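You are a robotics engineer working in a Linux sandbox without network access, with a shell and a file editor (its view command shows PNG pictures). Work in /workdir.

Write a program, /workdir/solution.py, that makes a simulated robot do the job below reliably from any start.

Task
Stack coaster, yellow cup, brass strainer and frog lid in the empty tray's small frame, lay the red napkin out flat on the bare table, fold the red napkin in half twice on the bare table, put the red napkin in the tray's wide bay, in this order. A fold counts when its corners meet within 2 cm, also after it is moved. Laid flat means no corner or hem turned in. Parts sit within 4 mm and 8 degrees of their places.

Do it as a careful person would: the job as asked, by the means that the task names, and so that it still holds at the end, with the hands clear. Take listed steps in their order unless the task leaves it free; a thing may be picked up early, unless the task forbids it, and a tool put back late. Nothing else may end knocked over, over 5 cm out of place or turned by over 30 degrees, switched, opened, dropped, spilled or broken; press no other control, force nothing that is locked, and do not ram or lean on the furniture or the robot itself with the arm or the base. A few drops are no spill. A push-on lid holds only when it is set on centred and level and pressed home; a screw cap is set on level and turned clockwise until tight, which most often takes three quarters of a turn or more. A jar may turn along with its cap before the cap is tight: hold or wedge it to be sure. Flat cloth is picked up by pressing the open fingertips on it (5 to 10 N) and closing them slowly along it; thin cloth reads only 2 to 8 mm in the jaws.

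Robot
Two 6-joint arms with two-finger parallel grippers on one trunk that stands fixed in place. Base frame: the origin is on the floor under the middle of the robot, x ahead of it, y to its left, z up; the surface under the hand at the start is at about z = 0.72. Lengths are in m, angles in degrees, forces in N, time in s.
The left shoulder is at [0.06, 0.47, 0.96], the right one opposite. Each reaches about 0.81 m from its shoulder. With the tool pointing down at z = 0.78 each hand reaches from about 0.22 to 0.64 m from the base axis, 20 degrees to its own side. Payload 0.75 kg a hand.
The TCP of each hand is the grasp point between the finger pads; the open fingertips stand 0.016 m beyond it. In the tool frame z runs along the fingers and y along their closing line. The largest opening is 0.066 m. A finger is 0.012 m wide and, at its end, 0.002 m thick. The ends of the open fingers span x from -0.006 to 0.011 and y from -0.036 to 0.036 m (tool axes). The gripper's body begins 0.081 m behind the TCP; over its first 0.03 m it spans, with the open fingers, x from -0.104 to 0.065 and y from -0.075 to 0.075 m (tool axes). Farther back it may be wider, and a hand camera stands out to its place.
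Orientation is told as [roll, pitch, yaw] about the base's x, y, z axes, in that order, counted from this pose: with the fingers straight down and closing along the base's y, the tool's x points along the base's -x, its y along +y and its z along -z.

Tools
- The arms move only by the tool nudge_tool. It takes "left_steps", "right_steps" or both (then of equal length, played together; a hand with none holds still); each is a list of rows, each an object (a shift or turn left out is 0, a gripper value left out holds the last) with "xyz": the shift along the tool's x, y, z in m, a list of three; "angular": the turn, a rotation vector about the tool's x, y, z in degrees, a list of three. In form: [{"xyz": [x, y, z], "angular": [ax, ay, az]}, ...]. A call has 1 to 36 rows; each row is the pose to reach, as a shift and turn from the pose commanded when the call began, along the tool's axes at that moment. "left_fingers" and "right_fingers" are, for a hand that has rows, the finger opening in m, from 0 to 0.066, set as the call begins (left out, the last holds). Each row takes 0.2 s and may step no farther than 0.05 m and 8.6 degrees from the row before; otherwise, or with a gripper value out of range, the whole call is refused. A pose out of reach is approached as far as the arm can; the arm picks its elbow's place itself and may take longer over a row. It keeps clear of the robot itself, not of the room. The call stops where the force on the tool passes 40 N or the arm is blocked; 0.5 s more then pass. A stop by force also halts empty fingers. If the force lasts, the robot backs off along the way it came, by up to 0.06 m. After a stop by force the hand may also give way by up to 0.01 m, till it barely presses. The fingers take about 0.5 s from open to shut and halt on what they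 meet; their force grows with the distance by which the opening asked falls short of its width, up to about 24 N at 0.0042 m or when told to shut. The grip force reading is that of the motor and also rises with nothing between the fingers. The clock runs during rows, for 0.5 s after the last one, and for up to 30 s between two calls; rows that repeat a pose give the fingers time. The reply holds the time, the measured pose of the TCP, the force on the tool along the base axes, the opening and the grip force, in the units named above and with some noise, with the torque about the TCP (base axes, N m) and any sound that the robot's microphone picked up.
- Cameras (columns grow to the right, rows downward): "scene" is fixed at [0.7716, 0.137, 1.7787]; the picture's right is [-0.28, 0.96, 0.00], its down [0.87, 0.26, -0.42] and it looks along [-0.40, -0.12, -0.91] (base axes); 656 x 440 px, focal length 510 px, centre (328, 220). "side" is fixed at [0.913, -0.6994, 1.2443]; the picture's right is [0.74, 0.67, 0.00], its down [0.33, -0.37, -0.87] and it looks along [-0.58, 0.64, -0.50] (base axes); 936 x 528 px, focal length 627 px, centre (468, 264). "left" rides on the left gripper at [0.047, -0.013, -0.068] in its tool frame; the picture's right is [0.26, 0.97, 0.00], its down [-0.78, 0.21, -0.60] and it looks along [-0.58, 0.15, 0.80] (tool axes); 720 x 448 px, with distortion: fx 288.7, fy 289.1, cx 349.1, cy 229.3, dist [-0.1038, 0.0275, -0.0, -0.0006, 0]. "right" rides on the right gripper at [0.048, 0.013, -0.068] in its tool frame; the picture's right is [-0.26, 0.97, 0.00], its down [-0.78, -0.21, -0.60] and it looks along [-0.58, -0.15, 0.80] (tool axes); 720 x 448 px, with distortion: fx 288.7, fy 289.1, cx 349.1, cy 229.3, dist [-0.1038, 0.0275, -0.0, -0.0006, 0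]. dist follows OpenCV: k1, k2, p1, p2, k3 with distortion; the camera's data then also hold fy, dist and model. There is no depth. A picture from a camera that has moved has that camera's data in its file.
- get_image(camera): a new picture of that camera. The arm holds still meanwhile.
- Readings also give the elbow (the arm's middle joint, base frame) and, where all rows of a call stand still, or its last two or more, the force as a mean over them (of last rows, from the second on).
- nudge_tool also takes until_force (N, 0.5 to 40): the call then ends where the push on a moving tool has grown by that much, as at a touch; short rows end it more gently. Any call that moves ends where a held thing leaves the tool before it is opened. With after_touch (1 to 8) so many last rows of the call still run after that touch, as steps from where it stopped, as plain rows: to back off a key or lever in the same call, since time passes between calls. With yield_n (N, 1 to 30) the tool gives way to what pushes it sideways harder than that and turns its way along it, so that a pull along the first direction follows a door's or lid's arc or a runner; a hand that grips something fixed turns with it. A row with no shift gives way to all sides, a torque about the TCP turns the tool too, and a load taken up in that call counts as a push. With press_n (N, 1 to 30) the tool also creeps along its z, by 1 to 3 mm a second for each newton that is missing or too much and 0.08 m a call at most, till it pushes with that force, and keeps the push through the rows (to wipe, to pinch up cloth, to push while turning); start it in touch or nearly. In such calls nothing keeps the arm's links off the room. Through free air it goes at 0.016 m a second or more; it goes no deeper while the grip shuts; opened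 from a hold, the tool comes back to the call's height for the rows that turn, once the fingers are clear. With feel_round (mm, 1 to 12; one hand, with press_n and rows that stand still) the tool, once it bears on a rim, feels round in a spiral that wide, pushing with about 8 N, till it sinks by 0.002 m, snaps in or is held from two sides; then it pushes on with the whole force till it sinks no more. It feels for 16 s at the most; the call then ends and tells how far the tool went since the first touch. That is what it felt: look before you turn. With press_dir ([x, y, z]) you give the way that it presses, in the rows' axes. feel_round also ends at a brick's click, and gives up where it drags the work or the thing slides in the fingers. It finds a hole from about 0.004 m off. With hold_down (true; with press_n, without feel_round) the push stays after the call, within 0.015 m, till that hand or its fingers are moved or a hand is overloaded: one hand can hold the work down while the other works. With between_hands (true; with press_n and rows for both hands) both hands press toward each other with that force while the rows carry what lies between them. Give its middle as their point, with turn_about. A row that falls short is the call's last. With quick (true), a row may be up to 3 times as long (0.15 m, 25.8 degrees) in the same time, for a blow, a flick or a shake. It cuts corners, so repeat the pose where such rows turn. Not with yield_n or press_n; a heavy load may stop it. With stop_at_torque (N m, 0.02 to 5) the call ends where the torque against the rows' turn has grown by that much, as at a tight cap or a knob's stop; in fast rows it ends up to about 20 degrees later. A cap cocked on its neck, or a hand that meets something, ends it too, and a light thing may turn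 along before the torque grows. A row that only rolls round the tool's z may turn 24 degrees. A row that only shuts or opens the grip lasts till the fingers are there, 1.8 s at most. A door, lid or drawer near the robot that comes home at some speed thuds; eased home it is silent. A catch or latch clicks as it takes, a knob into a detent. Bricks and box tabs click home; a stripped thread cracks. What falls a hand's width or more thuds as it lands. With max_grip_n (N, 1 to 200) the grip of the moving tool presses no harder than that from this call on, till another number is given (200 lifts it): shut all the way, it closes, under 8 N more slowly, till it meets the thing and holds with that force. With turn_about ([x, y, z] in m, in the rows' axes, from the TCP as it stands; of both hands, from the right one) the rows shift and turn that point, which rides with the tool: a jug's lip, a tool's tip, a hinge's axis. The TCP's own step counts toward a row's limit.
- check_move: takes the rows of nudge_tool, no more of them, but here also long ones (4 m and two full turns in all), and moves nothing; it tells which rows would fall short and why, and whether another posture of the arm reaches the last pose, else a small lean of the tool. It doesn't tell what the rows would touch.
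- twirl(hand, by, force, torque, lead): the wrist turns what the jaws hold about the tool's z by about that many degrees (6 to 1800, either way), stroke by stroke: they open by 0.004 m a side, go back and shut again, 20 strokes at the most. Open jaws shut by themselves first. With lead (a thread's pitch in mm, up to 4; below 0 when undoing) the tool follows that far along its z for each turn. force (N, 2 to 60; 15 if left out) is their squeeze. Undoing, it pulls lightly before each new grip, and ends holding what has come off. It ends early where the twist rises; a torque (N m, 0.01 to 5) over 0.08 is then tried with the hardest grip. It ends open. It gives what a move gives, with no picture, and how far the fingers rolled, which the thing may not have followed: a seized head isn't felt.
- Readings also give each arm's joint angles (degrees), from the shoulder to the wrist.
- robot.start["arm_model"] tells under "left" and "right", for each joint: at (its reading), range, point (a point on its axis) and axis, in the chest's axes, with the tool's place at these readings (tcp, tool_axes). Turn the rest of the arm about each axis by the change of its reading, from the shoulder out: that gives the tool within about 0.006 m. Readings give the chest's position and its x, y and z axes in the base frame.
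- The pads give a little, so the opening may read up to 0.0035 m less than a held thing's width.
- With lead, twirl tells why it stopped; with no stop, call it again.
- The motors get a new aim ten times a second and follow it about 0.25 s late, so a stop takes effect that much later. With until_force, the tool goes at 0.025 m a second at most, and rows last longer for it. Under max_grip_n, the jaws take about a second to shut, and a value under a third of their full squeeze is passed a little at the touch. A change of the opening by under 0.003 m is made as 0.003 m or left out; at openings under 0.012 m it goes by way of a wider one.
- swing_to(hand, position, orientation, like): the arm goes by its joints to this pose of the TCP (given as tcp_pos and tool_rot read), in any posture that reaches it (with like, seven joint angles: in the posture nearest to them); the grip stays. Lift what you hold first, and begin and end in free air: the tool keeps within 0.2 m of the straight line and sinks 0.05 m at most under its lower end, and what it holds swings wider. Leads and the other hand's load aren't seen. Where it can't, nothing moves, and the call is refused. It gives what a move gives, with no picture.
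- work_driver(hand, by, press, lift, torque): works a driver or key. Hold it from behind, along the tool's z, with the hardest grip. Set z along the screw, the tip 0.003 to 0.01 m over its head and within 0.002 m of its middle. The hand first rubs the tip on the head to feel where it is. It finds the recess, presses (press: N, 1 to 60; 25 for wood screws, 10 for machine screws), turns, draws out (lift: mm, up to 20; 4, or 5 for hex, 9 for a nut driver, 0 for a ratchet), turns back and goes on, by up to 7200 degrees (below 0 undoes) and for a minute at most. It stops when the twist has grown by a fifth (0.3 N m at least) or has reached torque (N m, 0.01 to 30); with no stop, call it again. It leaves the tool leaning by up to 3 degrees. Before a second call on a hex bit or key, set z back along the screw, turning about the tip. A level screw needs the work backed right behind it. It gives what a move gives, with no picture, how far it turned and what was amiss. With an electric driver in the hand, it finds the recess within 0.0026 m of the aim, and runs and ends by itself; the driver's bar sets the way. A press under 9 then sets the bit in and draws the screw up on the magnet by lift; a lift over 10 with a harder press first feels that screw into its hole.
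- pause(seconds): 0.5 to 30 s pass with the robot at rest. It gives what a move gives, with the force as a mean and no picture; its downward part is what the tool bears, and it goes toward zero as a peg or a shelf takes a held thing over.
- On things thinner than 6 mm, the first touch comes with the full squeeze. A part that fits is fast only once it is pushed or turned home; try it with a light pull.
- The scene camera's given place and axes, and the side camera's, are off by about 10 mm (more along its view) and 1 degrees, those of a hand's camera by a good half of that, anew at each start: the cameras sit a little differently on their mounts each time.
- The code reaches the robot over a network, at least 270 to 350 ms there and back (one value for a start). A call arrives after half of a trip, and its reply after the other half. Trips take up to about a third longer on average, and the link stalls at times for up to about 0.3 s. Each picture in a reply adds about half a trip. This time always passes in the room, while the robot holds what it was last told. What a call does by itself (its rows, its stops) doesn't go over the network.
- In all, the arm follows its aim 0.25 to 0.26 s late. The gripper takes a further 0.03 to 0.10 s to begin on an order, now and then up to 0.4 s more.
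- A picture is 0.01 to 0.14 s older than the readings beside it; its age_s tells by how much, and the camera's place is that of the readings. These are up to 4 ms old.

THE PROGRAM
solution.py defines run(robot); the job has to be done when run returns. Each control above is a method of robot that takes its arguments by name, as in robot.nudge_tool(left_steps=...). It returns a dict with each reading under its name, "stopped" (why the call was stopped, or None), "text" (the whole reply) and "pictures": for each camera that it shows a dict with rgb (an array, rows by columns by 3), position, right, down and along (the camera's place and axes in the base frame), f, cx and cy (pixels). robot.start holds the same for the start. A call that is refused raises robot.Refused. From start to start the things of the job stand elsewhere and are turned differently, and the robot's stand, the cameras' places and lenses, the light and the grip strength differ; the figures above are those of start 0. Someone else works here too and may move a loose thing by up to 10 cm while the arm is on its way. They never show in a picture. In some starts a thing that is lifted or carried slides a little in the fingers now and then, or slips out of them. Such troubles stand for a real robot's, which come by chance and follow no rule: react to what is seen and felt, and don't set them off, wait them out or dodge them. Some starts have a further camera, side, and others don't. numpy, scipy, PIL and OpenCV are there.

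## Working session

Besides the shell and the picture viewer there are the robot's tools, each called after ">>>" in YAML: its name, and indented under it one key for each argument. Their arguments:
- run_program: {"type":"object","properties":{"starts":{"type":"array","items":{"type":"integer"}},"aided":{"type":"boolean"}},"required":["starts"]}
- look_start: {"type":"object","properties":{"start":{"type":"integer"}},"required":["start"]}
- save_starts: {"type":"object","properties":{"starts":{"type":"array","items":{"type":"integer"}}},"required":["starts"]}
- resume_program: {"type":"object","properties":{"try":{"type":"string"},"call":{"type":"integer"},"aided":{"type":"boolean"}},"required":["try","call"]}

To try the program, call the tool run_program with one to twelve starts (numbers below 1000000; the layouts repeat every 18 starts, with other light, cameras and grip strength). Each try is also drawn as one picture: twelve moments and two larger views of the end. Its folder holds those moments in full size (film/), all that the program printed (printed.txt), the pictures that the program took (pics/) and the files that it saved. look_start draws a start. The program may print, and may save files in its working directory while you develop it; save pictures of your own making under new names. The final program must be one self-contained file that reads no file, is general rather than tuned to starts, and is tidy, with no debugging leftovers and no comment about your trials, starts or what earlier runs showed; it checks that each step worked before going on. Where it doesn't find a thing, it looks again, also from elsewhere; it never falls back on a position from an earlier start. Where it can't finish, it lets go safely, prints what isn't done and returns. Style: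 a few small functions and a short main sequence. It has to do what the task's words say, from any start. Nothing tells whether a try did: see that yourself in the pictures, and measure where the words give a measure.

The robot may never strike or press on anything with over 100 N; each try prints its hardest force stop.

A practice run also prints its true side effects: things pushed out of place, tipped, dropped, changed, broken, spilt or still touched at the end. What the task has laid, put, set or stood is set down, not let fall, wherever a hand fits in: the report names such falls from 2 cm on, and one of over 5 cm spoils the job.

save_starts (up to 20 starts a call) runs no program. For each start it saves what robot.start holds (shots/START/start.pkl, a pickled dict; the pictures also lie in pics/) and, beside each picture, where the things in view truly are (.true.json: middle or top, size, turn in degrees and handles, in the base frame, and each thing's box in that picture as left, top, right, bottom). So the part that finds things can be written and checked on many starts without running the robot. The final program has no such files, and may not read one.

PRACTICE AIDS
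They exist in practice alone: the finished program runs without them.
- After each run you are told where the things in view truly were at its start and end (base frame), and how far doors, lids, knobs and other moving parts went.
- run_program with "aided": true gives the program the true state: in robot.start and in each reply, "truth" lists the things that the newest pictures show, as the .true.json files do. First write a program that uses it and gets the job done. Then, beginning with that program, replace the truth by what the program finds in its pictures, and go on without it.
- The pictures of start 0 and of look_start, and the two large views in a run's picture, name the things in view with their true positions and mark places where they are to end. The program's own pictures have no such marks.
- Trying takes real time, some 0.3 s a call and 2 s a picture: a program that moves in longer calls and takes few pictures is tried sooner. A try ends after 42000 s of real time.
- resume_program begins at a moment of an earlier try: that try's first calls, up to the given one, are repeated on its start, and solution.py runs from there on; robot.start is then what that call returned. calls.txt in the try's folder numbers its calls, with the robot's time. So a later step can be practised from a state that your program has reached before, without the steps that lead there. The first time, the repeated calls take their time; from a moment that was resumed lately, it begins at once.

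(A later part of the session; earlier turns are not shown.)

```bash
cd /workdir && cat src/c_vision.py src/d_survey.py
```

```text
# ---------------------------------------------------------------- pictures

class Stand:
    """The scene camera's mount: its shift and turn from the given place."""

    SPREAD = np.array([.015] * 3 + [.025] * 3)
    side = "scene"

    def __init__(self):
        self.error, self.wood = np.zeros(6), None


class View:
    """One picture, and the way between its pixels and the base frame."""

    def __init__(self, picture, mount, others=()):
        self.rgb, self.mount = np.asarray(picture["rgb"]), mount
        axes = np.array([picture["right"], picture["down"], picture["along"]]).T
        self.given = frame(Rotation.from_matrix(axes).as_matrix(), picture["position"])
        self.lens = np.array([[picture["f"], 0, picture["cx"]],
                              [0, picture.get("fy", picture["f"]), picture["cy"]], [0, 0, 1.0]])
        self.warp = np.array(picture.get("dist", np.zeros(5)), float)
        self.clear = np.ones(self.rgb.shape[:2], np.float32)
        if isinstance(mount, Arm):
            self.joints, self.width = mount.joints, mount.width
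            self.given = np.linalg.inv(mount.read) @ self.given
        self.known = None
        self.mask_arms(others)
        soft = cv2.GaussianBlur(self.rgb.astype(np.float32), (0, 0), 0.7)
        logs = np.log(soft + 8)
        self.warmth = (soft[..., 0] - soft[..., 2]) / (soft.sum(2) + 10)
        self.tints = np.dstack([logs[..., 0] - logs[..., 1], logs[..., 1] - logs[..., 2], np.log(soft.mean(2) + 8)])
        if mount.wood is None:
            tints, seen = self.from_above(grid([.36, -.4], [.7, .3], .005), wood=0)
            bright = tints[seen][tints[seen][:, 2] > np.percentile(tints[seen][:, 2], 40)]
            mount.wood = np.median(bright, 0)

    def poses(self):
        """The poses of the hand, if any, and of the camera, with the mount's errors as now known."""
        error = self.mount.error
        if self.known is None or (self.known[0] != error).any():
            hand = self.mount.true_pose(self.joints, error) if isinstance(self.mount, Arm) else np.eye(4)
            self.known = error.copy(), hand, hand @ nudged(self.given, error[-6:])
        return self.known[1:]

    hand = property(lambda self: self.poses()[0])
    pose = property(lambda self: self.poses()[1])

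    def shows(self, point, within=9.0):
        """Whether a point falls on the picture; for a hand's camera, also whether it is this near."""
        near = norm(point - self.pose[:3, 3]) < within or isinstance(self.mount, Stand)
        return near and bool(np.all(np.abs(self.project(point) / self.clear.shape[::-1] - 0.5) < 0.55))

    def mask_arms(self, others):
        """Marks the pixels that the camera's own fingers or the other arms may cover."""
        eye = self.pose[:3, 3]
        if isinstance(self.mount, Arm):
            for side in (-1, 1):
                outline = [(x, side * (self.width / 2 + y), -back) for back, x0, x1, y1 in FINGER
                           for x in (x0, x1) for y in (-.002, y1)]
                pixels = self.project(apply(self.hand, outline)).astype(np.int32)
                cv2.fillConvexPoly(self.clear, cv2.convexHull(pixels), 0)
        for arm in others:
            for ball, radius in zip(*arm.outline()):
                if (ball - eye) @ self.pose[:3, 2] > 0.5 * norm(ball - eye):
                    size = self.lens[0, 0] * (radius + 0.003) / ((ball - eye) @ self.pose[:3, 2])
                    cv2.circle(self.clear, self.project(ball).astype(int).tolist(), int(size), 0, -1)

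    def without(self, *things):
        """The same picture with these things masked."""
        view = copy.copy(self)
        view.clear = self.clear.copy()
        for thing in things:
            pixels = self.project(apply(thing.pose, thing.hull * [1.1, 1.1, 1])).astype(np.int32)
            cv2.fillConvexPoly(view.clear, cv2.convexHull(pixels), 0)
        return view

    def project(self, points):
        """Pixels of points; those far outside the field of view stay far outside."""
        seen = (np.asarray(points) - self.pose[:3, 3]) @ self.pose[:3, :3]
        depth = np.maximum(seen[..., 2], 1e-3)
        x, y = seen[..., 0] / depth, seen[..., 1] / depth
        k1, k2, p1, p2, k3 = self.warp
        r = np.minimum(x * x + y * y, 4)
        gain = 1 + r * (k1 + r * (k2 + r * k3))
        u = x * gain + 2 * p1 * x * y + p2 * (r + 2 * x * x)
        v = y * gain + 2 * p2 * x * y + p1 * (r + 2 * y * y)
        return np.stack([u, v], -1) * self.lens[[0, 1], [0, 1]] + self.lens[:2, 2]

    def rays(self, pixels):
        pixels = np.asarray(pixels, float).reshape(-1, 1, 2)
        flat = cv2.undistortPointsIter(pixels, self.lens, self.warp, None, None, (3, 30, 1e-9))[:, 0]
        return unit(np.c_[flat, np.ones(len(flat))] @ self.pose[:3, :3].T)

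    def ground(self, pixels, height=0.0):
        """Where the pixels' rays meet a level plane this high over the table."""
        rays, eye = self.rays(pixels), self.pose[:3, 3]
        return eye + rays * ((TABLE + height - eye[2]) / np.minimum(rays[:, 2], -1e-3))[:, None]

    def from_above(self, points, wood=None):
        """The tints at a grid of points, less those of the table's wood, and which points are in sight.

        Tints are the logs of red over green, of green over blue and of the brightness.
        """
        pixels = self.project(points)
        return sample(self.tints, pixels) - (self.mount.wood if wood is None else wood), sample(self.clear, pixels) > .99


# A finger's outline: distance from its tip, extent along the tool's x, thickness.
FINGER = ((-.002, -.008, .008, .004), (.02, -.011, .013, .014), (.045, -.018, .018, .03), (.07, -.024, .021, .035))


def sample(image, pixels):
    pixels = np.clip(pixels, -9, 9999).astype(np.float32)
    return cv2.remap(image, pixels[..., 0], pixels[..., 1], cv2.INTER_LINEAR)


def grid(low, high, cell, height=0.0):
    x, y = np.meshgrid(np.arange(low[0], high[0], cell), np.arange(low[1], high[1], cell), indexing="ij")
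    return np.dstack([x, y, np.full(x.shape, TABLE + height)])


def adjust(terms, unknowns, scale, rounds=3):
    """Robust least squares on the errors of the unknowns. A term is a function and what it depends on."""
    slots = [(holder, k) for holder in unknowns for k in np.flatnonzero(holder.SPREAD)]
    spread = np.array([holder.SPREAD[k] for holder, k in slots])
    for _ in range(rounds):
        normal, slope = np.eye(len(slots)), np.array([holder.error[k] for holder, k in slots]) / spread
        for misses, *holders in terms:
            base, columns = misses(), []
            used = [i for i, (holder, _) in enumerate(slots) if holder in holders]
            for i in used:
                holder, k = slots[i]
                holder.error[k] += 1e-3 * spread[i]
                columns.append((misses() - base) / 1e-3)
                holder.error[k] -= 1e-3 * spread[i]
            weighted = np.reshape(columns, (len(used), len(base))) / (scale ** 2 + base ** 2) / 4
            normal[np.ix_(used, used)] += weighted @ np.reshape(columns, weighted.shape).T
            slope[used] += weighted @ base
        for (holder, k), step in zip(slots, np.linalg.solve(normal, slope) * spread):
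            holder.error[k] -= step


# ---------------------------------------------------------------- things of known shape

class Thing:
    """A thing of the job: its outline, its colour and where it is thought to be."""

    # How freely a fit may shift and turn it.
    LYING = np.array([.03, .03, 0, 0, 0, .2])
    LOOSE = np.array([.004, .004, .004, .06, .06, .03])

    def __init__(self, name, rings, colour, height, contrast=lambda warmth, *tints: warmth):
        """rings: half length, half width, corner radius and height of its sections, in mm.

        colour tells how like it the tints are at that height; contrast falls across its outline.
        """
        self.name, self.colour, self.height, self.contrast = name, colour, height, contrast
        self.half = np.max(rings, 0)[:2] / 1000
        self.corner = max(rings)[2] / 1000
        self.round = self.corner >= self.half.max()
        angles = np.radians(np.concatenate([np.linspace(0, 90, 9) + 90 * k for k in range(4)]))
        signs = np.repeat([[1, 1], [-1, 1], [-1, -1], [1, -1]], 9, 0)
        self.hull = np.vstack([np.c_[signs * [a - r, b - r] + r * np.c_[np.cos(angles), np.sin(angles)], [z] * 36]
                               for a, b, r, z in rings]) / 1000
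        self.put(np.eye(4))

    def put(self, pose, spread=LYING):
        self.seat, self.error = pose, np.zeros(6)
        self.SPREAD = spread * [1, 1, 1, 1, 1, not self.round]

    @property
    def pose(self):
        return nudged(self.seat, self.error)

    @property
    def place(self):
        return self.pose[:3, 3]

    @property
    def yaw(self):
        return heading(self.pose[:3, 0])

    def spot(self, view, low, high, cell=0.003, yaw=None):
        """The best match of its colour and outline in an area: the pose and a score up to 1."""
        rim = self.half.max() * 1.5
        points = grid(np.array(low[:2]) - rim, np.array(high[:2]) + rim, cell, self.height)
        tints, seen = view.from_above(points)
        likeness = np.clip(self.colour(*np.moveaxis(tints, -1, 0)), 0, 1).astype(np.float32) * seen
        reach = np.arange(-int(rim / cell), int(rim / cell) + 1) * cell
        offsets, edge = np.dstack(np.meshgrid(reach, reach, indexing="ij")), len(reach) // 2
        best = (None, -1)
        turns = np.arange(-45, 45 if self.half[0] == self.half[1] else 135, 6) if yaw is None else [yaw - 5, yaw, yaw + 5]
        for yaw in [0] if self.round else turns:
            beyond = np.abs(offsets @ level([0, 0, 0], yaw)[:2, :2]) - self.half + self.corner
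            out = norm(np.maximum(beyond, 0)) - self.corner
            inner, outer = (out <= 0).astype(np.float32), ((out > .004) & (out < .013)).astype(np.float32)
            inside, around, shown = (cv2.filter2D(image, -1, part / part.sum())[edge:-edge, edge:-edge] for image, part
                                     in ((likeness, inner), (likeness, outer), (seen.astype(np.float32), outer)))
            score = inside - around - (1 - shown) / 2
            at = np.unravel_index(score.argmax(), score.shape)
            if score[at] > best[1]:
                best = level(at_height(points[edge:, edge:][at], 0), yaw), score[at]
        return best

    def edges(self, view, reach):
        """A term that tells how far its outline lies from the edges seen within reach pixels, and their share."""
        away = apply(self.pose, self.hull) - view.pose[:3, 3]
        corners = self.hull[cv2.convexHull((away[:, :2] / -away[:, 2:] * 1000).astype(np.float32), returnPoints=False)[:, 0]]
        sides = np.roll(corners, -1, 0) - corners
        run = np.r_[0, np.cumsum(norm(sides))]
        marks = np.linspace(0, run[-1], 48 if self.half.max() < .05 else 120, endpoint=False)
        index = np.searchsorted(run, marks, "right") - 1
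        points = corners[index] + unit(sides[index]) * (marks - run[index])[:, None]
        pixels = view.project(apply(self.pose, points))
        outward = unit(view.project(apply(self.pose, points + unit(sides[index]) * 1e-4)) - pixels) @ [[0, 1], [-1, 0]]
        steps = np.arange(-reach, reach + 0.1, 0.5)
        lines = pixels[:, None] + outward[:, None] * steps[:, None]
        image = self.contrast(sample(view.warmth, lines), *np.moveaxis(sample(view.tints, lines) - view.mount.wood, -1, 0))
        fall = -ndimage.gaussian_filter1d(image, 2, order=1) * (sample(view.clear, lines) > .99)
        peak = np.argmax(fall * np.exp(-0.5 * (steps / reach) ** 2), 1).clip(1, len(steps) - 2)
        before, top, after = (fall[np.arange(len(peak)), peak + k] for k in (-1, 0, 1))
        offset = steps[peak] + 0.25 * np.clip((before - after) / np.minimum(before - 2 * top + after, -1e-9), -1, 1)
        shown = sample(view.clear, lines[:, ::max(1, len(steps) // 2)]).min(1) > .99
        good = shown & (top > 0.004)
        points, outward, found = points[good], outward[good], (pixels + outward * offset[:, None])[good]
        share = np.sum(good & (np.abs(offset) < 1.5)) / max(shown.sum(), 0.4 * len(good))
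        return (lambda: dot(view.project(apply(self.pose, points)) - found, outward), view.mount, self), share

    def fit(self, views, reaches=(16, 10, 6, 4, 3)):
        """Moves it onto its edges in the pictures. Tells the share of its visible outline that matches."""
        for reach in reaches:
            adjust([self.edges(view, reach)[0] for view in views], [self], max(reach / 5, 0.6), rounds=2)
        return np.mean([self.edges(view, 4)[1] for view in views])


def turned(*profile):
    """The sections of a round thing from its radii and heights."""
    return [(radius, radius, radius, height) for radius, height in profile]


def band(value, low, high, soft):
    return np.minimum(value - low, high - value) / soft + 0.5


def near_frog(red, yellow):
    return ndimage.maximum_filter(ndimage.uniform_filter(1.0 * ((red < -.17) & (yellow > .3)), 3), 13)


TRAY = Thing("tray", [(95, 140, 8.5, 5), (95, 140, 8.5, 14), (92.6, 137.6, 8.5, 0)],
             lambda red, yellow, light: np.minimum(band(red, .09, .45, .08), band(yellow, .08, .6, .08)), .012)
DISH = Thing("dish", [(86, 86, 21, 19), (75, 75, 21, 0)],
             lambda red, yellow, light: np.maximum(red / .5, band(yellow, .12, .6, .1)), .02)
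COASTER = Thing("coaster", [(40 - inset, 27 - inset, 2.6 - inset, z) for inset, z in
                            ((2.5, 0), (.7, .7), (0, 2.5), (0, 11.5), (.7, 13.3), (2.5, 14))] + turned((24, 17)),
                lambda red, yellow, light: np.minimum(-light / .5, band(red - yellow, .06, .35, .08)), .01,
                lambda warmth, red, yellow, light: (red - yellow) / 2 - light / 40)
CUP = Thing("cup", turned((26.2, 50), (27.6, 48), (27.3, 20), (25.5, 14), (20, 4)),
            lambda red, yellow, light: np.minimum((yellow - .4) / .3, 1 - near_frog(red, yellow)), .035)
STRAINER = Thing("strainer", turned((26.2, 31.5), (26.2, 24), (19, 0)),
                 lambda red, yellow, light: np.min([(yellow + light.clip(0)) / .25, (.75 - yellow) / .15,
                                                    1 - near_frog(red, yellow)], 0), .025,
                 lambda warmth, red, yellow, light: warmth + .3 * light.clip(0))
BORE = Thing("strainer's bore", turned((19.6, 32)), None, .032, lambda warmth, red, yellow, light: -light / 3)
LID = Thing("lid", turned((26.4, 9.6), (26.4, 6)),
            lambda red, yellow, light: np.minimum(yellow / .4, near_frog(red, yellow)), .01)
PARTS = (COASTER, CUP, STRAINER, LID)
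THINGS = (TRAY, DISH, *PARTS)


# ---------------------------------------------------------------- the survey

def park(rig, arms=None):
    """Takes the hands up and out of the scene camera's way."""
    goals = {arm: hand_pose([.16, .22 * side, .97], -70 * side) for arm, side in zip(rig.arms, (1, -1))
             if arm in (arms or rig.arms) and norm(arm.tip - [.16, .22 * side, .97]) > 0.03}
    if goals:
        rig.travel(goals, grip=OPEN)


def find_crate(view):
    """The corner of the tall yellow crate that is nearest to the work, or None."""
    red, yellow, light = np.moveaxis(view.tints - view.mount.wood, -1, 0)
    labels, _ = ndimage.label(ndimage.binary_opening((yellow - 1.5 * red + light.clip(0) / 2 > .4) & (view.clear > 0)))
    sizes = np.bincount(labels[labels > 0], minlength=1)
    if sizes.max() < 1200:
        return None
    pixels = np.argwhere(labels == sizes.argmax())[:, ::-1]
    rim, foot = (np.percentile(view.ground(pixels, height), 0.2, axis=0) for height in (0.31, 0))
    return np.maximum(rim, foot - 0.012)


def find_edge(view):
    """How far ahead the table begins."""
    points = grid([TRAY.place[0] - .17, DISH.place[1] + .13], TRAY.place - [.085, .15, 0], .003)
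    tints = np.median(view.from_above(points)[0], 1) * [3, 3, 1]
    return points[1 + norm(tints[2:] - tints[:-2]).argmax(), 0, 0] + .005


def mark(room, *things):
    """Tells the room where these things stand."""
    for thing in things:
        top = thing.hull[:, 2].max() + (0.025 if thing is LID else 0.002)
        room.put(thing.name, thing.place + UP * top / 2, [*thing.half, top / 2], thing.yaw)


def furnish(room, view, margin):
    """Tells the room where the table's edge, the tray, the dish and the crate are."""
    room.edge = find_edge(view)
    mark(room, TRAY, DISH)
    corner = find_crate(view)
    if corner is not None:
        room.put("crate", at_height(corner + 0.2, 0.155), np.array([.2, .2, .155]) + margin)


def find_parts(view, parts, low, high):
    """Puts each part where it matches best and no other has been found. Returns those found."""
    view, found = copy.copy(view), []
    view.clear = view.clear.copy()
    for part in parts:
        pose, score = part.spot(view, low, high)
        if score > 0.55:
            part.put(pose)
            found.append(part)
            cv2.fillConvexPoly(view.clear, cv2.convexHull(view.project(apply(pose, part.hull)).astype(np.int32)), 0)
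    return found


def first_look(rig):
    """Finds all things roughly in the scene picture."""
    for attempt in range(3):
        view = rig.look()
        missing = []
        for thing, low, high in ((TRAY, [.2, 0], [.65, .6]), (DISH, [.2, -.6], [.75, 0])):
            pose, score = thing.spot(view, low, high, cell=0.004)
            thing.put(pose)
            missing += [thing] * bool(score < 0.45)
        found = find_parts(view, PARTS, [TRAY.place[0] - .14, DISH.place[1] + .13], TRAY.place + [.35, .02, 0])
        missing += [part for part in PARTS if part not in found]
        if not missing:
            return view
    raise Trouble("cannot find the " + ", ".join(thing.name for thing in missing))


def tour(rig):
    """Pictures of the things from both hands, in many postures."""
    near = sorted((part.place for part in PARTS), key=lambda place: norm(place - rig.right.shoulder))
    tray, dish, middle = TRAY.place, DISH.place, (near[0] + near[1]) / 2
    stops = [((tray, 0, 0, .24), (near[0], 30, 35, .2)),
             ((tray, 35, 0, .15), (middle, 70, 40, .14)),
             ((tray - [0, .06, 0], -20, 15, .1), (near[0], 120, 20, .12)),
             ((tray, -70, -10, .17), (dish, 90, 15, .15)),
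             ((near[2], -30, 35, .16), (dish, 0, 0, .2)),
             ((middle, -100, 30, .13), (dish, -45, 15, .11)),
             ((near[0], -30, 15, .11), (dish, 20, -20, .13))]
    views = []
    for stop in stops:
        rig.travel({arm: aimed(*aim) for arm, aim in zip(rig.arms, stop)}, over=0.09)
        views += [rig.look(arm) for arm in rig.arms]
    return views


def fingertips(arm, views):
    """A term that ties a hand's camera to its open fingertips, which are dark in all its pictures."""
    view = views[0]
    light = np.sort([view.rgb.max(2) for view in views], 0)[-2]
    dark = np.argwhere(ndimage.binary_opening(light < 0.6 * np.exp(arm.wood[2]), np.ones((2, 2))))[:, ::-1]
    tips = np.array([[.006, side * (view.width / 2 + .0005), 0] for side in (-1, 1)])

    def pixels(points):
        return view.project(apply(view.hand, points))

    near = [dark[norm(dark - pixel) < 60] for pixel in pixels(tips)]
    if not all(map(len, near)):
        raise Trouble(f"cannot see the {arm.side} fingertips")
    found = [part[np.argmax(part @ way)] for part, way in zip(near, pixels(tips * [1, .97, 1] + UP * .002) - pixels(tips))]
    return lambda: np.repeat(pixels(tips) - found, 25), arm


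def sighting(thing, view):
    """A term that ties a thing to where its colour shows in a picture, or None."""
    if not view.shows(thing.place, 0.55):
        return None
    pose, score = thing.spot(view, thing.place - .06, thing.place + .06, cell=0.004, yaw=thing.yaw)
    pixel = view.project(pose[:3, 3] + UP * thing.height)
    return (lambda: view.project(thing.place + UP * thing.height) - pixel, view.mount, thing) if score > 0.6 else None


def calibrate(rig, views):
    """Finds the errors of the arms and the cameras, together with the places of the things."""
    unknowns = [*rig.arms, rig.stand, *THINGS]
    tips = [fingertips(arm, [view for view in views if view.mount is arm]) for arm in rig.arms]
    adjust(tips, unknowns, 5)
    sightings = [term for view in views for thing in THINGS if (term := sighting(thing, view))]
    for scale in (12, 5, 2, 2):
        adjust(tips + sightings, unknowns, scale)
    for reach in (16, 16, 12, 12, 10, 8, 8, 6, 6, 5, 4, 4, 3, 3):
        edges = [thing.edges(view, reach) for view in views for thing in THINGS if view.shows(thing.place, 0.55)]
        adjust(tips + [term for term, _ in edges], unknowns, max(reach / 4, 0.6), rounds=2)
    return np.mean([share for _, share in edges])


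def survey(rig):
    """Finds all things and calibrates the arms and the cameras on them."""
    for attempt in range(2):
        park(rig)
        scene = first_look(rig)
        furnish(rig.room, scene, 0.035)
        if calibrate(rig, [scene, *tour(rig)]) > 0.45:
            return furnish(rig.room, scene, 0.003)
    raise Trouble("the cameras do not agree on where the things are")


def look_over(rig):
    """A scene picture with the hands out of the way. Finds the tray and the dish again if they have moved."""
    park(rig)
    view = rig.look()
    for thing in (TRAY, DISH):
        pose, score = thing.spot(view, thing.place - .12, thing.place + .12, cell=0.004)
        if score > 0.45 and norm(pose[:3, 3] - thing.place) > .015:
            thing.put(pose)
            thing.fit([view])
            mark(rig.room, thing)
    return view
```

```bash
cd /workdir && cat src/f_cloth.py src/g_lay.py src/i_main.py
```

```text
# ---------------------------------------------------------------- seeing and gripping the napkin

SIDE = 0.268                 # length of a hem as it lies
HOLD = 0.121                 # half the distance between two hands that hold a hem by its corners


class Outline:
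    """The napkin's outline in a square area of a picture, taken to lie at a height over the table."""

    def __init__(self, view, middle, half, height=0.003):
        cell = max(0.0007, half / 280)
        points = grid(middle[:2] - half, middle[:2] + half, cell, height)
        tints, seen = view.from_above(points)
        red = ndimage.binary_opening(seen & (tints[..., 0] - tints[..., 1] > .4))
        rims = cv2.findContours(red.astype(np.uint8), cv2.RETR_EXTERNAL, cv2.CHAIN_APPROX_NONE)[0]
        rim = max(rims, key=cv2.contourArea, default=np.zeros((1, 1, 2), np.int32))
        column, row = rim[:, 0].T
        run = np.r_[0, np.cumsum(norm(np.diff(points[row, column], axis=0)))]
        even = np.searchsorted(run, np.arange(0, run[-1] + 1e-6, 0.001)).clip(0, len(run) - 1)
        self.rim = points[row, column][even]
        self.real = ndimage.binary_erosion(seen, iterations=4)[row, column][even]
        self.area = cv2.contourArea(rim) * cell ** 2
        inside = cv2.fillPoly(np.zeros(red.shape, np.uint8), [rim], 1)
        self.middle = points[inside > 0].mean(0)
        self.inner = points[::4, ::4][ndimage.distance_transform_edt(inside)[::4, ::4] * cell > .026]

    def tips(self, span=22, widest=125):
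        """Its corners anticlockwise, each a point and the heading into the cloth, as judged over span mm of rim."""
        back, ahead = (unit(np.roll(self.rim, step, 0) - self.rim) for step in (span, -span))
        sharp = np.where(np.cross(ahead, back)[:, 2] > 0, dot(back, ahead), -1) + 1e-9 * np.arange(len(back))
        peaks = (sharp == ndimage.maximum_filter1d(sharp, 2 * span, mode="wrap")) & (sharp > np.cos(np.radians(widest)))
        found = []
        for index in np.flatnonzero(peaks & ndimage.minimum_filter1d(self.real, span, mode="wrap")):
            near, inward = np.take(self.rim, index + np.arange(-6, 7), 0, mode="wrap"), back[index] + ahead[index]
            found.append((near[np.argmin(near @ inward)], heading(inward)))
        return found

    def tip_near(self, point, within, **options):
        """The corner that is nearest to a point, or None."""
        near = [tip for tip in self.tips(**options) if norm((tip[0] - point)[:2]) < within]
        return min(near, key=lambda tip: norm((tip[0] - point)[:2]), default=None)

    def farthest(self, corner, way):
        """The point of the rim near a corner that lies farthest along a way; None if that is out of sight."""
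        near = norm((self.rim - corner)[:, :2]) < .045
        index = np.argmax(self.rim @ way + near)
        return self.rim[index] if near[index] and self.real[index] else None

    def fills(self, length, width, slack):
        """Whether it is about a rectangle of this size."""
        size = sorted(cv2.minAreaRect(self.rim[:, :2].astype(np.float32))[1])
        return np.allclose(size, [width, length], atol=slack) and self.area > (.92 - 6 * slack) * size[0] * size[1]

    def corners(self):
        """Its outermost points near left, near right, far right and far left."""
        yaw = wrap(cv2.minAreaRect(self.rim[:, :2].astype(np.float32))[2], 90)
        return np.array([self.rim[np.argmax(self.rim @ toward(yaw + 135 + 90 * k))] for k in range(4)])


def overview(rig, height=0.003):
    """The napkin's outline in the scene picture."""
    return Outline(look_over(rig), np.array([rig.room.edge + .2, TRAY.place[1] - .3]), 0.5, height)


def pinch_pose(tip, inward, bite, yaw, lean):
    """The fingertips on the table either side of a corner, reaching in from its tip as far as the bite."""
    pose = hand_pose([0, 0, 0], yaw, lean)
    end = apply(pose, np.outer(np.linspace(-.006, .011, 18), [1, 0, 0]))
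    low = end[:, 2].min()
    return shifted(pose, at_height(tip + toward(inward) * (bite - max(end[end[:, 2] < low + .003] @ toward(inward))), -low))


def stance(rig, arm, tip, inward, width=0.05, bite=0.023, lean=10, outward=False):
    """What the easiest pinch of a corner costs, and its pose as a function of the corner's place."""
    options = [(2 * abs(turn_) + abs(tilt - lean), inward + 180 * outward + turn_, tilt)
               for turn_ in range(-30, 31, 5) for tilt in range(-20, 51, 5)]
    poses = np.array([pinch_pose(tip, inward, bite, yaw, tilt) for _, yaw, tilt in options])
    over = rig.room.arm_strain(arm, poses, width)[1].max(1)
    brink = poses[:, 0, 3] - np.abs(poses[:, 0, 1]) * width / 2 < rig.room.edge
    costs = np.array([cost for cost, *_ in options]) + 3000 * np.maximum(over + .003, 0) + NO_WAY * (brink | (over > .005))
    return costs.min(), lambda place: pinch_pose(place, inward, bite, *options[costs.argmin()][1:])


def has_cloth(*arms):
    return all(.0006 < arm.width < .012 for arm in arms)


def close_ups(rig, corners, width):
    """Looks at a corner with each hand, and returns where they truly are; None if one is not there."""
    rig.travel({arm: aimed(at_height(tip, 0), yaw, -5, .08) for arm, (tip, yaw) in corners.items()}, over=.1, grip=width)
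    found = {arm: Outline(rig.look(arm), tip, .07).tip_near(tip, .03) for arm, (tip, _) in corners.items()}
    return found if all(found.values()) else None


def sweep(rig, goals, width):
    """Sets the open fingertips on the table and shuts them on the cloth between them."""
    rig.steer(lifted(goals, .03), give=(0.003, 10, 10, 5), grip=width, max_grip_n=200)
    rig.lower(goals, hover=.014, within=.002)
    for arm in goals:
        rig.press(arm, 6, 3)
        arm.floor = np.clip(arm.tip[2] - goals[arm][2, 3] + .001, -.005, .002)
        for force in (6, 4, 3):
            if arm.width > .012:
                rig.press(arm, force, 2, grip=0)
    return has_cloth(*goals)


def pinch_corners(rig, corners):
    """Takes a corner of a single layer in each hand."""
    found = close_ups(rig, {arm: (tip, heading(stance(rig, arm, tip, inward)[1](tip)[:3, 1]) - 90)
                            for arm, (tip, inward) in corners.items()}, 0.05)
    if found is None:
        return False
    plans = {arm: stance(rig, arm, found[arm][0], corners[arm][1]) for arm in found}
    return all(cost < NO_WAY for cost, _ in plans.values()) and sweep(
        rig, {arm: pose(found[arm][0]) for arm, (_, pose) in plans.items()}, 0.05)


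def let_go(rig, arms, width=0.045):
    rig.stay(arms, grip=width)
    rig.steer(lifted(now(arms), .05), give=FREE, speed=0.08)


def hem(rig, site, ahead, height, lean):
    """Both hands holding a hem by its corners, ahead of a point and at a height."""
    return {arm: hand_pose(site + [ahead, HOLD * side, height + arm.floor], -45 * side, lean)
            for arm, side in zip(rig.arms, (1, -1))}


# ---------------------------------------------------------------- laying the napkin out
# Corners that trail over the table come to lie flat. So the hands lay the napkin down toward the robot
# by its near corners; where those are not to be had, they first lay it down the other way round.

# Stations of a held hem on its way down: distance from the end, height, and lean of the hands.
LAY = [(.34, .245, 55), (.205, .21, 35), (.125, .16, 20), (.055, .08, 10), (.012, .025, 10)]


def lane(room, x, half):
    """The lowest and highest y along which a thing of this half width can be drawn over bare table toward x."""
    free = [y for y in np.arange(DISH.place[1], TRAY.place[1], .005)
            if room.bare([at_height([x + ahead, y], 0) for ahead in np.arange(0, SIDE, .02)], 0.005)]
    if len(free) * .005 < SIDE:
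        raise Trouble("there is no room on the table for the napkin")
    half = min(half, (free[-1] - free[0]) / 2)
    return free[0] + half, free[-1] - half


def lay_site(room):
    """Where the middle of the flat napkin's near hem is to lie."""
    x = max(room.edge + .03, .29)
    return at_height([x, np.clip(0, *lane(room, x, SIDE / 2 + .05))], 0)


def cheapest(rig, arm, options, width):
    """Of these poses, each with a cost, the best one that the arm can take. Or None."""
    over = rig.room.arm_strain(arm, np.array([pose for _, pose in options]), width)[1].max(1)
    best = np.argmin([cost for cost, _ in options] + 1e4 * np.maximum(over + .008, 0))
    return options[best][1] if over[best] < .003 else None


def pinch_wad(rig, arm, goal):
    """Presses the open fingertips on the cloth below them and shuts them."""
    rig.lower({arm: goal}, hover=.035, within=.002)
    rig.press(arm, 6, 3)
    rig.press(arm, 6, 1, grip=0)
    return arm.width > .0006


def draw_out(rig, outline, site):
    """Draws the napkin low out of the dish and away from the robot, so that two corners trail flat behind."""
    arm, yaw = rig.right, DISH.yaw + 90
    wad = at_height(outline.middle + toward(yaw - 10) * .043, .008)
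    goal = cheapest(rig, arm, [(abs(turn_) + lean, hand_pose(wad, yaw + turn_, lean))
                               for turn_ in range(-70, 71, 10) for lean in range(0, 41, 5)], .06)
    if goal is None:
        raise Trouble("cannot reach the napkin in the dish")
    rig.travel({arm: shifted(goal, UP * .07)}, grip=.06, max_grip_n=12)
    if still_there(DISH, rig.look(arm)) and pinch_wad(rig, arm, goal):
        far = min(site[0] + .17, .52)
        reach = arm.shoulder[1] + np.sqrt(.69 ** 2 - (far - arm.shoulder[0]) ** 2)
        y = min(TRAY.place[1] - .225, reach, max(DISH.place[1] + .31, site[0] - .31))
        start, bend, end = arm.tip, at_height([site[0] + .075, y], .065), at_height([far, y], .05)
        turned_by = heading(arm.pose[:3, 1]) - 90 - yaw
        way = [(at_height(start, .07), yaw), (at_height(.6 * start + .4 * bend, .08), 95), (bend - [0, .04, 0], 88),
               (bend + [.025, -.01, 0], 70), (end, 50), (at_height(end, .015), 50)]
        rig.steer(*[{arm: hand_pose(tip, heading_ + turned_by, 10)} for tip, heading_ in way], speed=0.1, free=False)
    let_go(rig, [arm])


def far_grips(rig, outline, site):
    """Pinches near the napkin's two far corners, or one pinch where both hands do not fit or reach."""
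    goals = {}
    for arm, side in sorted(zip(rig.arms, (1, -1)), key=lambda hand: -hand[1] * site[1]):
        goal = cheapest(rig, arm, [(lean / 2 - 1000 * point @ toward(55 * side),
                                    hand_pose(at_height(point, .003), heading(point - arm.shoulder) * .8, lean))
                                   for point in [outline.middle, *outline.inner] for lean in (0, 15, 30)], .04)
        if goal is not None and rig.ease([{**goals, arm: goal}], (0, 0, 0, 0), .04)[1] < .003:
            goals[arm] = goal
    if not goals:
        raise Trouble("cannot reach the napkin")
    return goals


def shake_out(rig, outline, site):
    """Lifts the napkin by the top layer of its far side, and lays it down away from the robot."""
    goals = far_grips(rig, outline, site)
    rig.travel(lifted(goals, .06), grip=.04, max_grip_n=200)
    held = [arm for arm, goal in goals.items() if pinch_wad(rig, arm, goal)]
    if len(held) == len(goals):
        half = norm(held[0].tip - held[-1].tip) / 2
        way = [{arm: hand_pose(site + [SIDE - back, half * side, height], -30 * side, 10)
                for arm, side in zip(rig.arms, (1, -1)) if arm in held} for back, height, _ in [(.34, .32, 0), *LAY]]
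        rig.steer(lifted(now(held), .05), speed=0.08)
        rig.steer(lifted(now(held), .2), way[0], give=(0.003, 15, 20, 15), free=False)
        rig.steer(*way[1:], give=(0.003, 15, 20, 15), speed=0.1, free=False)
    let_go(rig, list(goals))


def near_hem(rig, outline):
    """Two neighbouring corners on the near or right side that the left and the right hand can take. Or None."""
    tips = outline.tips(widest=112)
    pairs = [(left, right) for left, right in zip(tips, tips[1:] + tips[:1])
             if -140 < heading(right[0] - left[0]) < -10 and .12 < norm(right[0] - left[0]) < .3
             and rig.room.bare([left[0], right[0]], .012)
             and all(stance(rig, arm, *tip)[0] < NO_WAY for arm, tip in zip(rig.arms, (left, right)))]
    return max(pairs, key=lambda pair: pair[1][0] @ toward(-98), default=None)


def take_in_turn(rig, first, other):
    """Pinches a corner with the right hand, pulls a hem straight by it, and pinches the hem's other end."""
    left, right = rig.arms
    if not pinch_corners(rig, {right: first}):
        return False
    way = heading(right.tip - other[0]) - P.get('swing', 0)
    goal = at_height(other[0] + toward(way) * max(norm(right.tip - other[0]), .235), P.get('lift', .05))
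    rig.steer(lifted(now([right]), .035), {right: hand_pose(goal, way + 135, 10)}, speed=0.08)
    other = Outline(rig.look(), other[0], .16).tip_near(other[0], .1)
    return bool(other) and pinch_corners(rig, {left: (other[0], heading(right.tip - other[0]) + 45)}) and has_cloth(right)


def spread(rig, site):
    """Lifts the napkin by the two held corners and lays it down from its far hem to the site."""
    far = min(LAY[0][0], .67 - site[0])
    rig.steer(lifted(now(rig.arms), .04), speed=0.08)
    rig.steer(hem(rig, site, .08, .15, 10), hem(rig, site, .2, .31, 35), hem(rig, site, far + .005, .30, 55),
              give=(0.003, 15, 20, 15), free=False)
    rig.steer(*[hem(rig, site, min(ahead, far), height, lean) for ahead, height, lean in LAY],
              give=(0.002, 15, 20, 15), speed=0.1, free=False)
    rig.steer(hem(rig, site, .002, .006, 10), speed=0.06, free=False)


def trails_flat(rig, site):
    """Whether the napkin lies stretched out beyond the hands, with both far corners sharp."""
    outline = Outline(rig.look(), site + [SIDE / 2, 0, 0], .22)
    far = [outline.tip_near(site + [.25, side * SIDE / 2, 0], .05, span=16, widest=115) for side in (1, -1)]
    return all(far) and norm(far[0][0] - far[1][0]) > .25 and all(
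        norm(tip - arm.tip) > .236 for (tip, _), arm in zip(far, rig.arms))


def lies_flat(outline, site):
    """Whether the napkin lies flat at the site, with each of its corners sharp."""
    corners = outline.corners()
    sides, diagonals = (norm(corners - np.roll(corners, step, 0)) for step in (1, 2))
    return (all(outline.tip_near(corner, .008, span=16, widest=115) for corner in corners) and outline.area > .064
            and sides.min() > .24 and diagonals.min() > .355 and norm(corners[:2].mean(0) - site) < .05)


def lay_out(rig):
    """Lays the napkin out flat on the bare table."""
    tries = 0
    for attempt in range(10):
        outline, site = overview(rig), lay_site(rig.room)
        if lies_flat(outline, site):
            return
        pair = tries < 2 and near_hem(rig, outline)
        if norm((outline.middle - DISH.place)[:2]) < .06:
            draw_out(rig, overview(rig, .02), site)
        elif pair:
            for _ in range(3 * take_in_turn(rig, *pair[::-1])):
                spread(rig, site)
                if not has_cloth(*rig.arms) or trails_flat(rig, site):
                    break
            let_go(rig, rig.arms)
        else:
            shake_out(rig, outline, site)
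        tries = tries + 1 if pair else 0
    raise Trouble("the napkin does not lie flat")


# ---------------------------------------------------------------- the job

def withdraw(rig):
    """Sets down whatever the hands still hold, and takes them clear."""
    for arm in rig.arms:
        if .0006 < arm.width < .059:
            floor = rig.room.top_near(arm.tip, .03) + .003
            rig.move({arm: shifted(arm.pose, UP * min(0, floor - arm.tip[2]))}, speed=0.04, free=False, until_force=10)
            rig.stay([arm], grip=OPEN)
            rig.move(lifted(now([arm]), .06), speed=0.06)
    park(rig)


def run(robot):
    rig = Rig(robot)
    steps = {"find the things": survey,
             **{f"stack the {part.name}": partial(stack, part=part) for part in PARTS},
             "lay out and fold the napkin": fold_napkin,
             "put the napkin in the tray": stow}
    try:
        for name in list(steps):
            steps[name](rig)
            del steps[name]
    except Trouble as trouble:
        print(f"Not done: {'; '.join(steps)}. Reason: {trouble}.")
        with suppress(Trouble):
            withdraw(rig)
```

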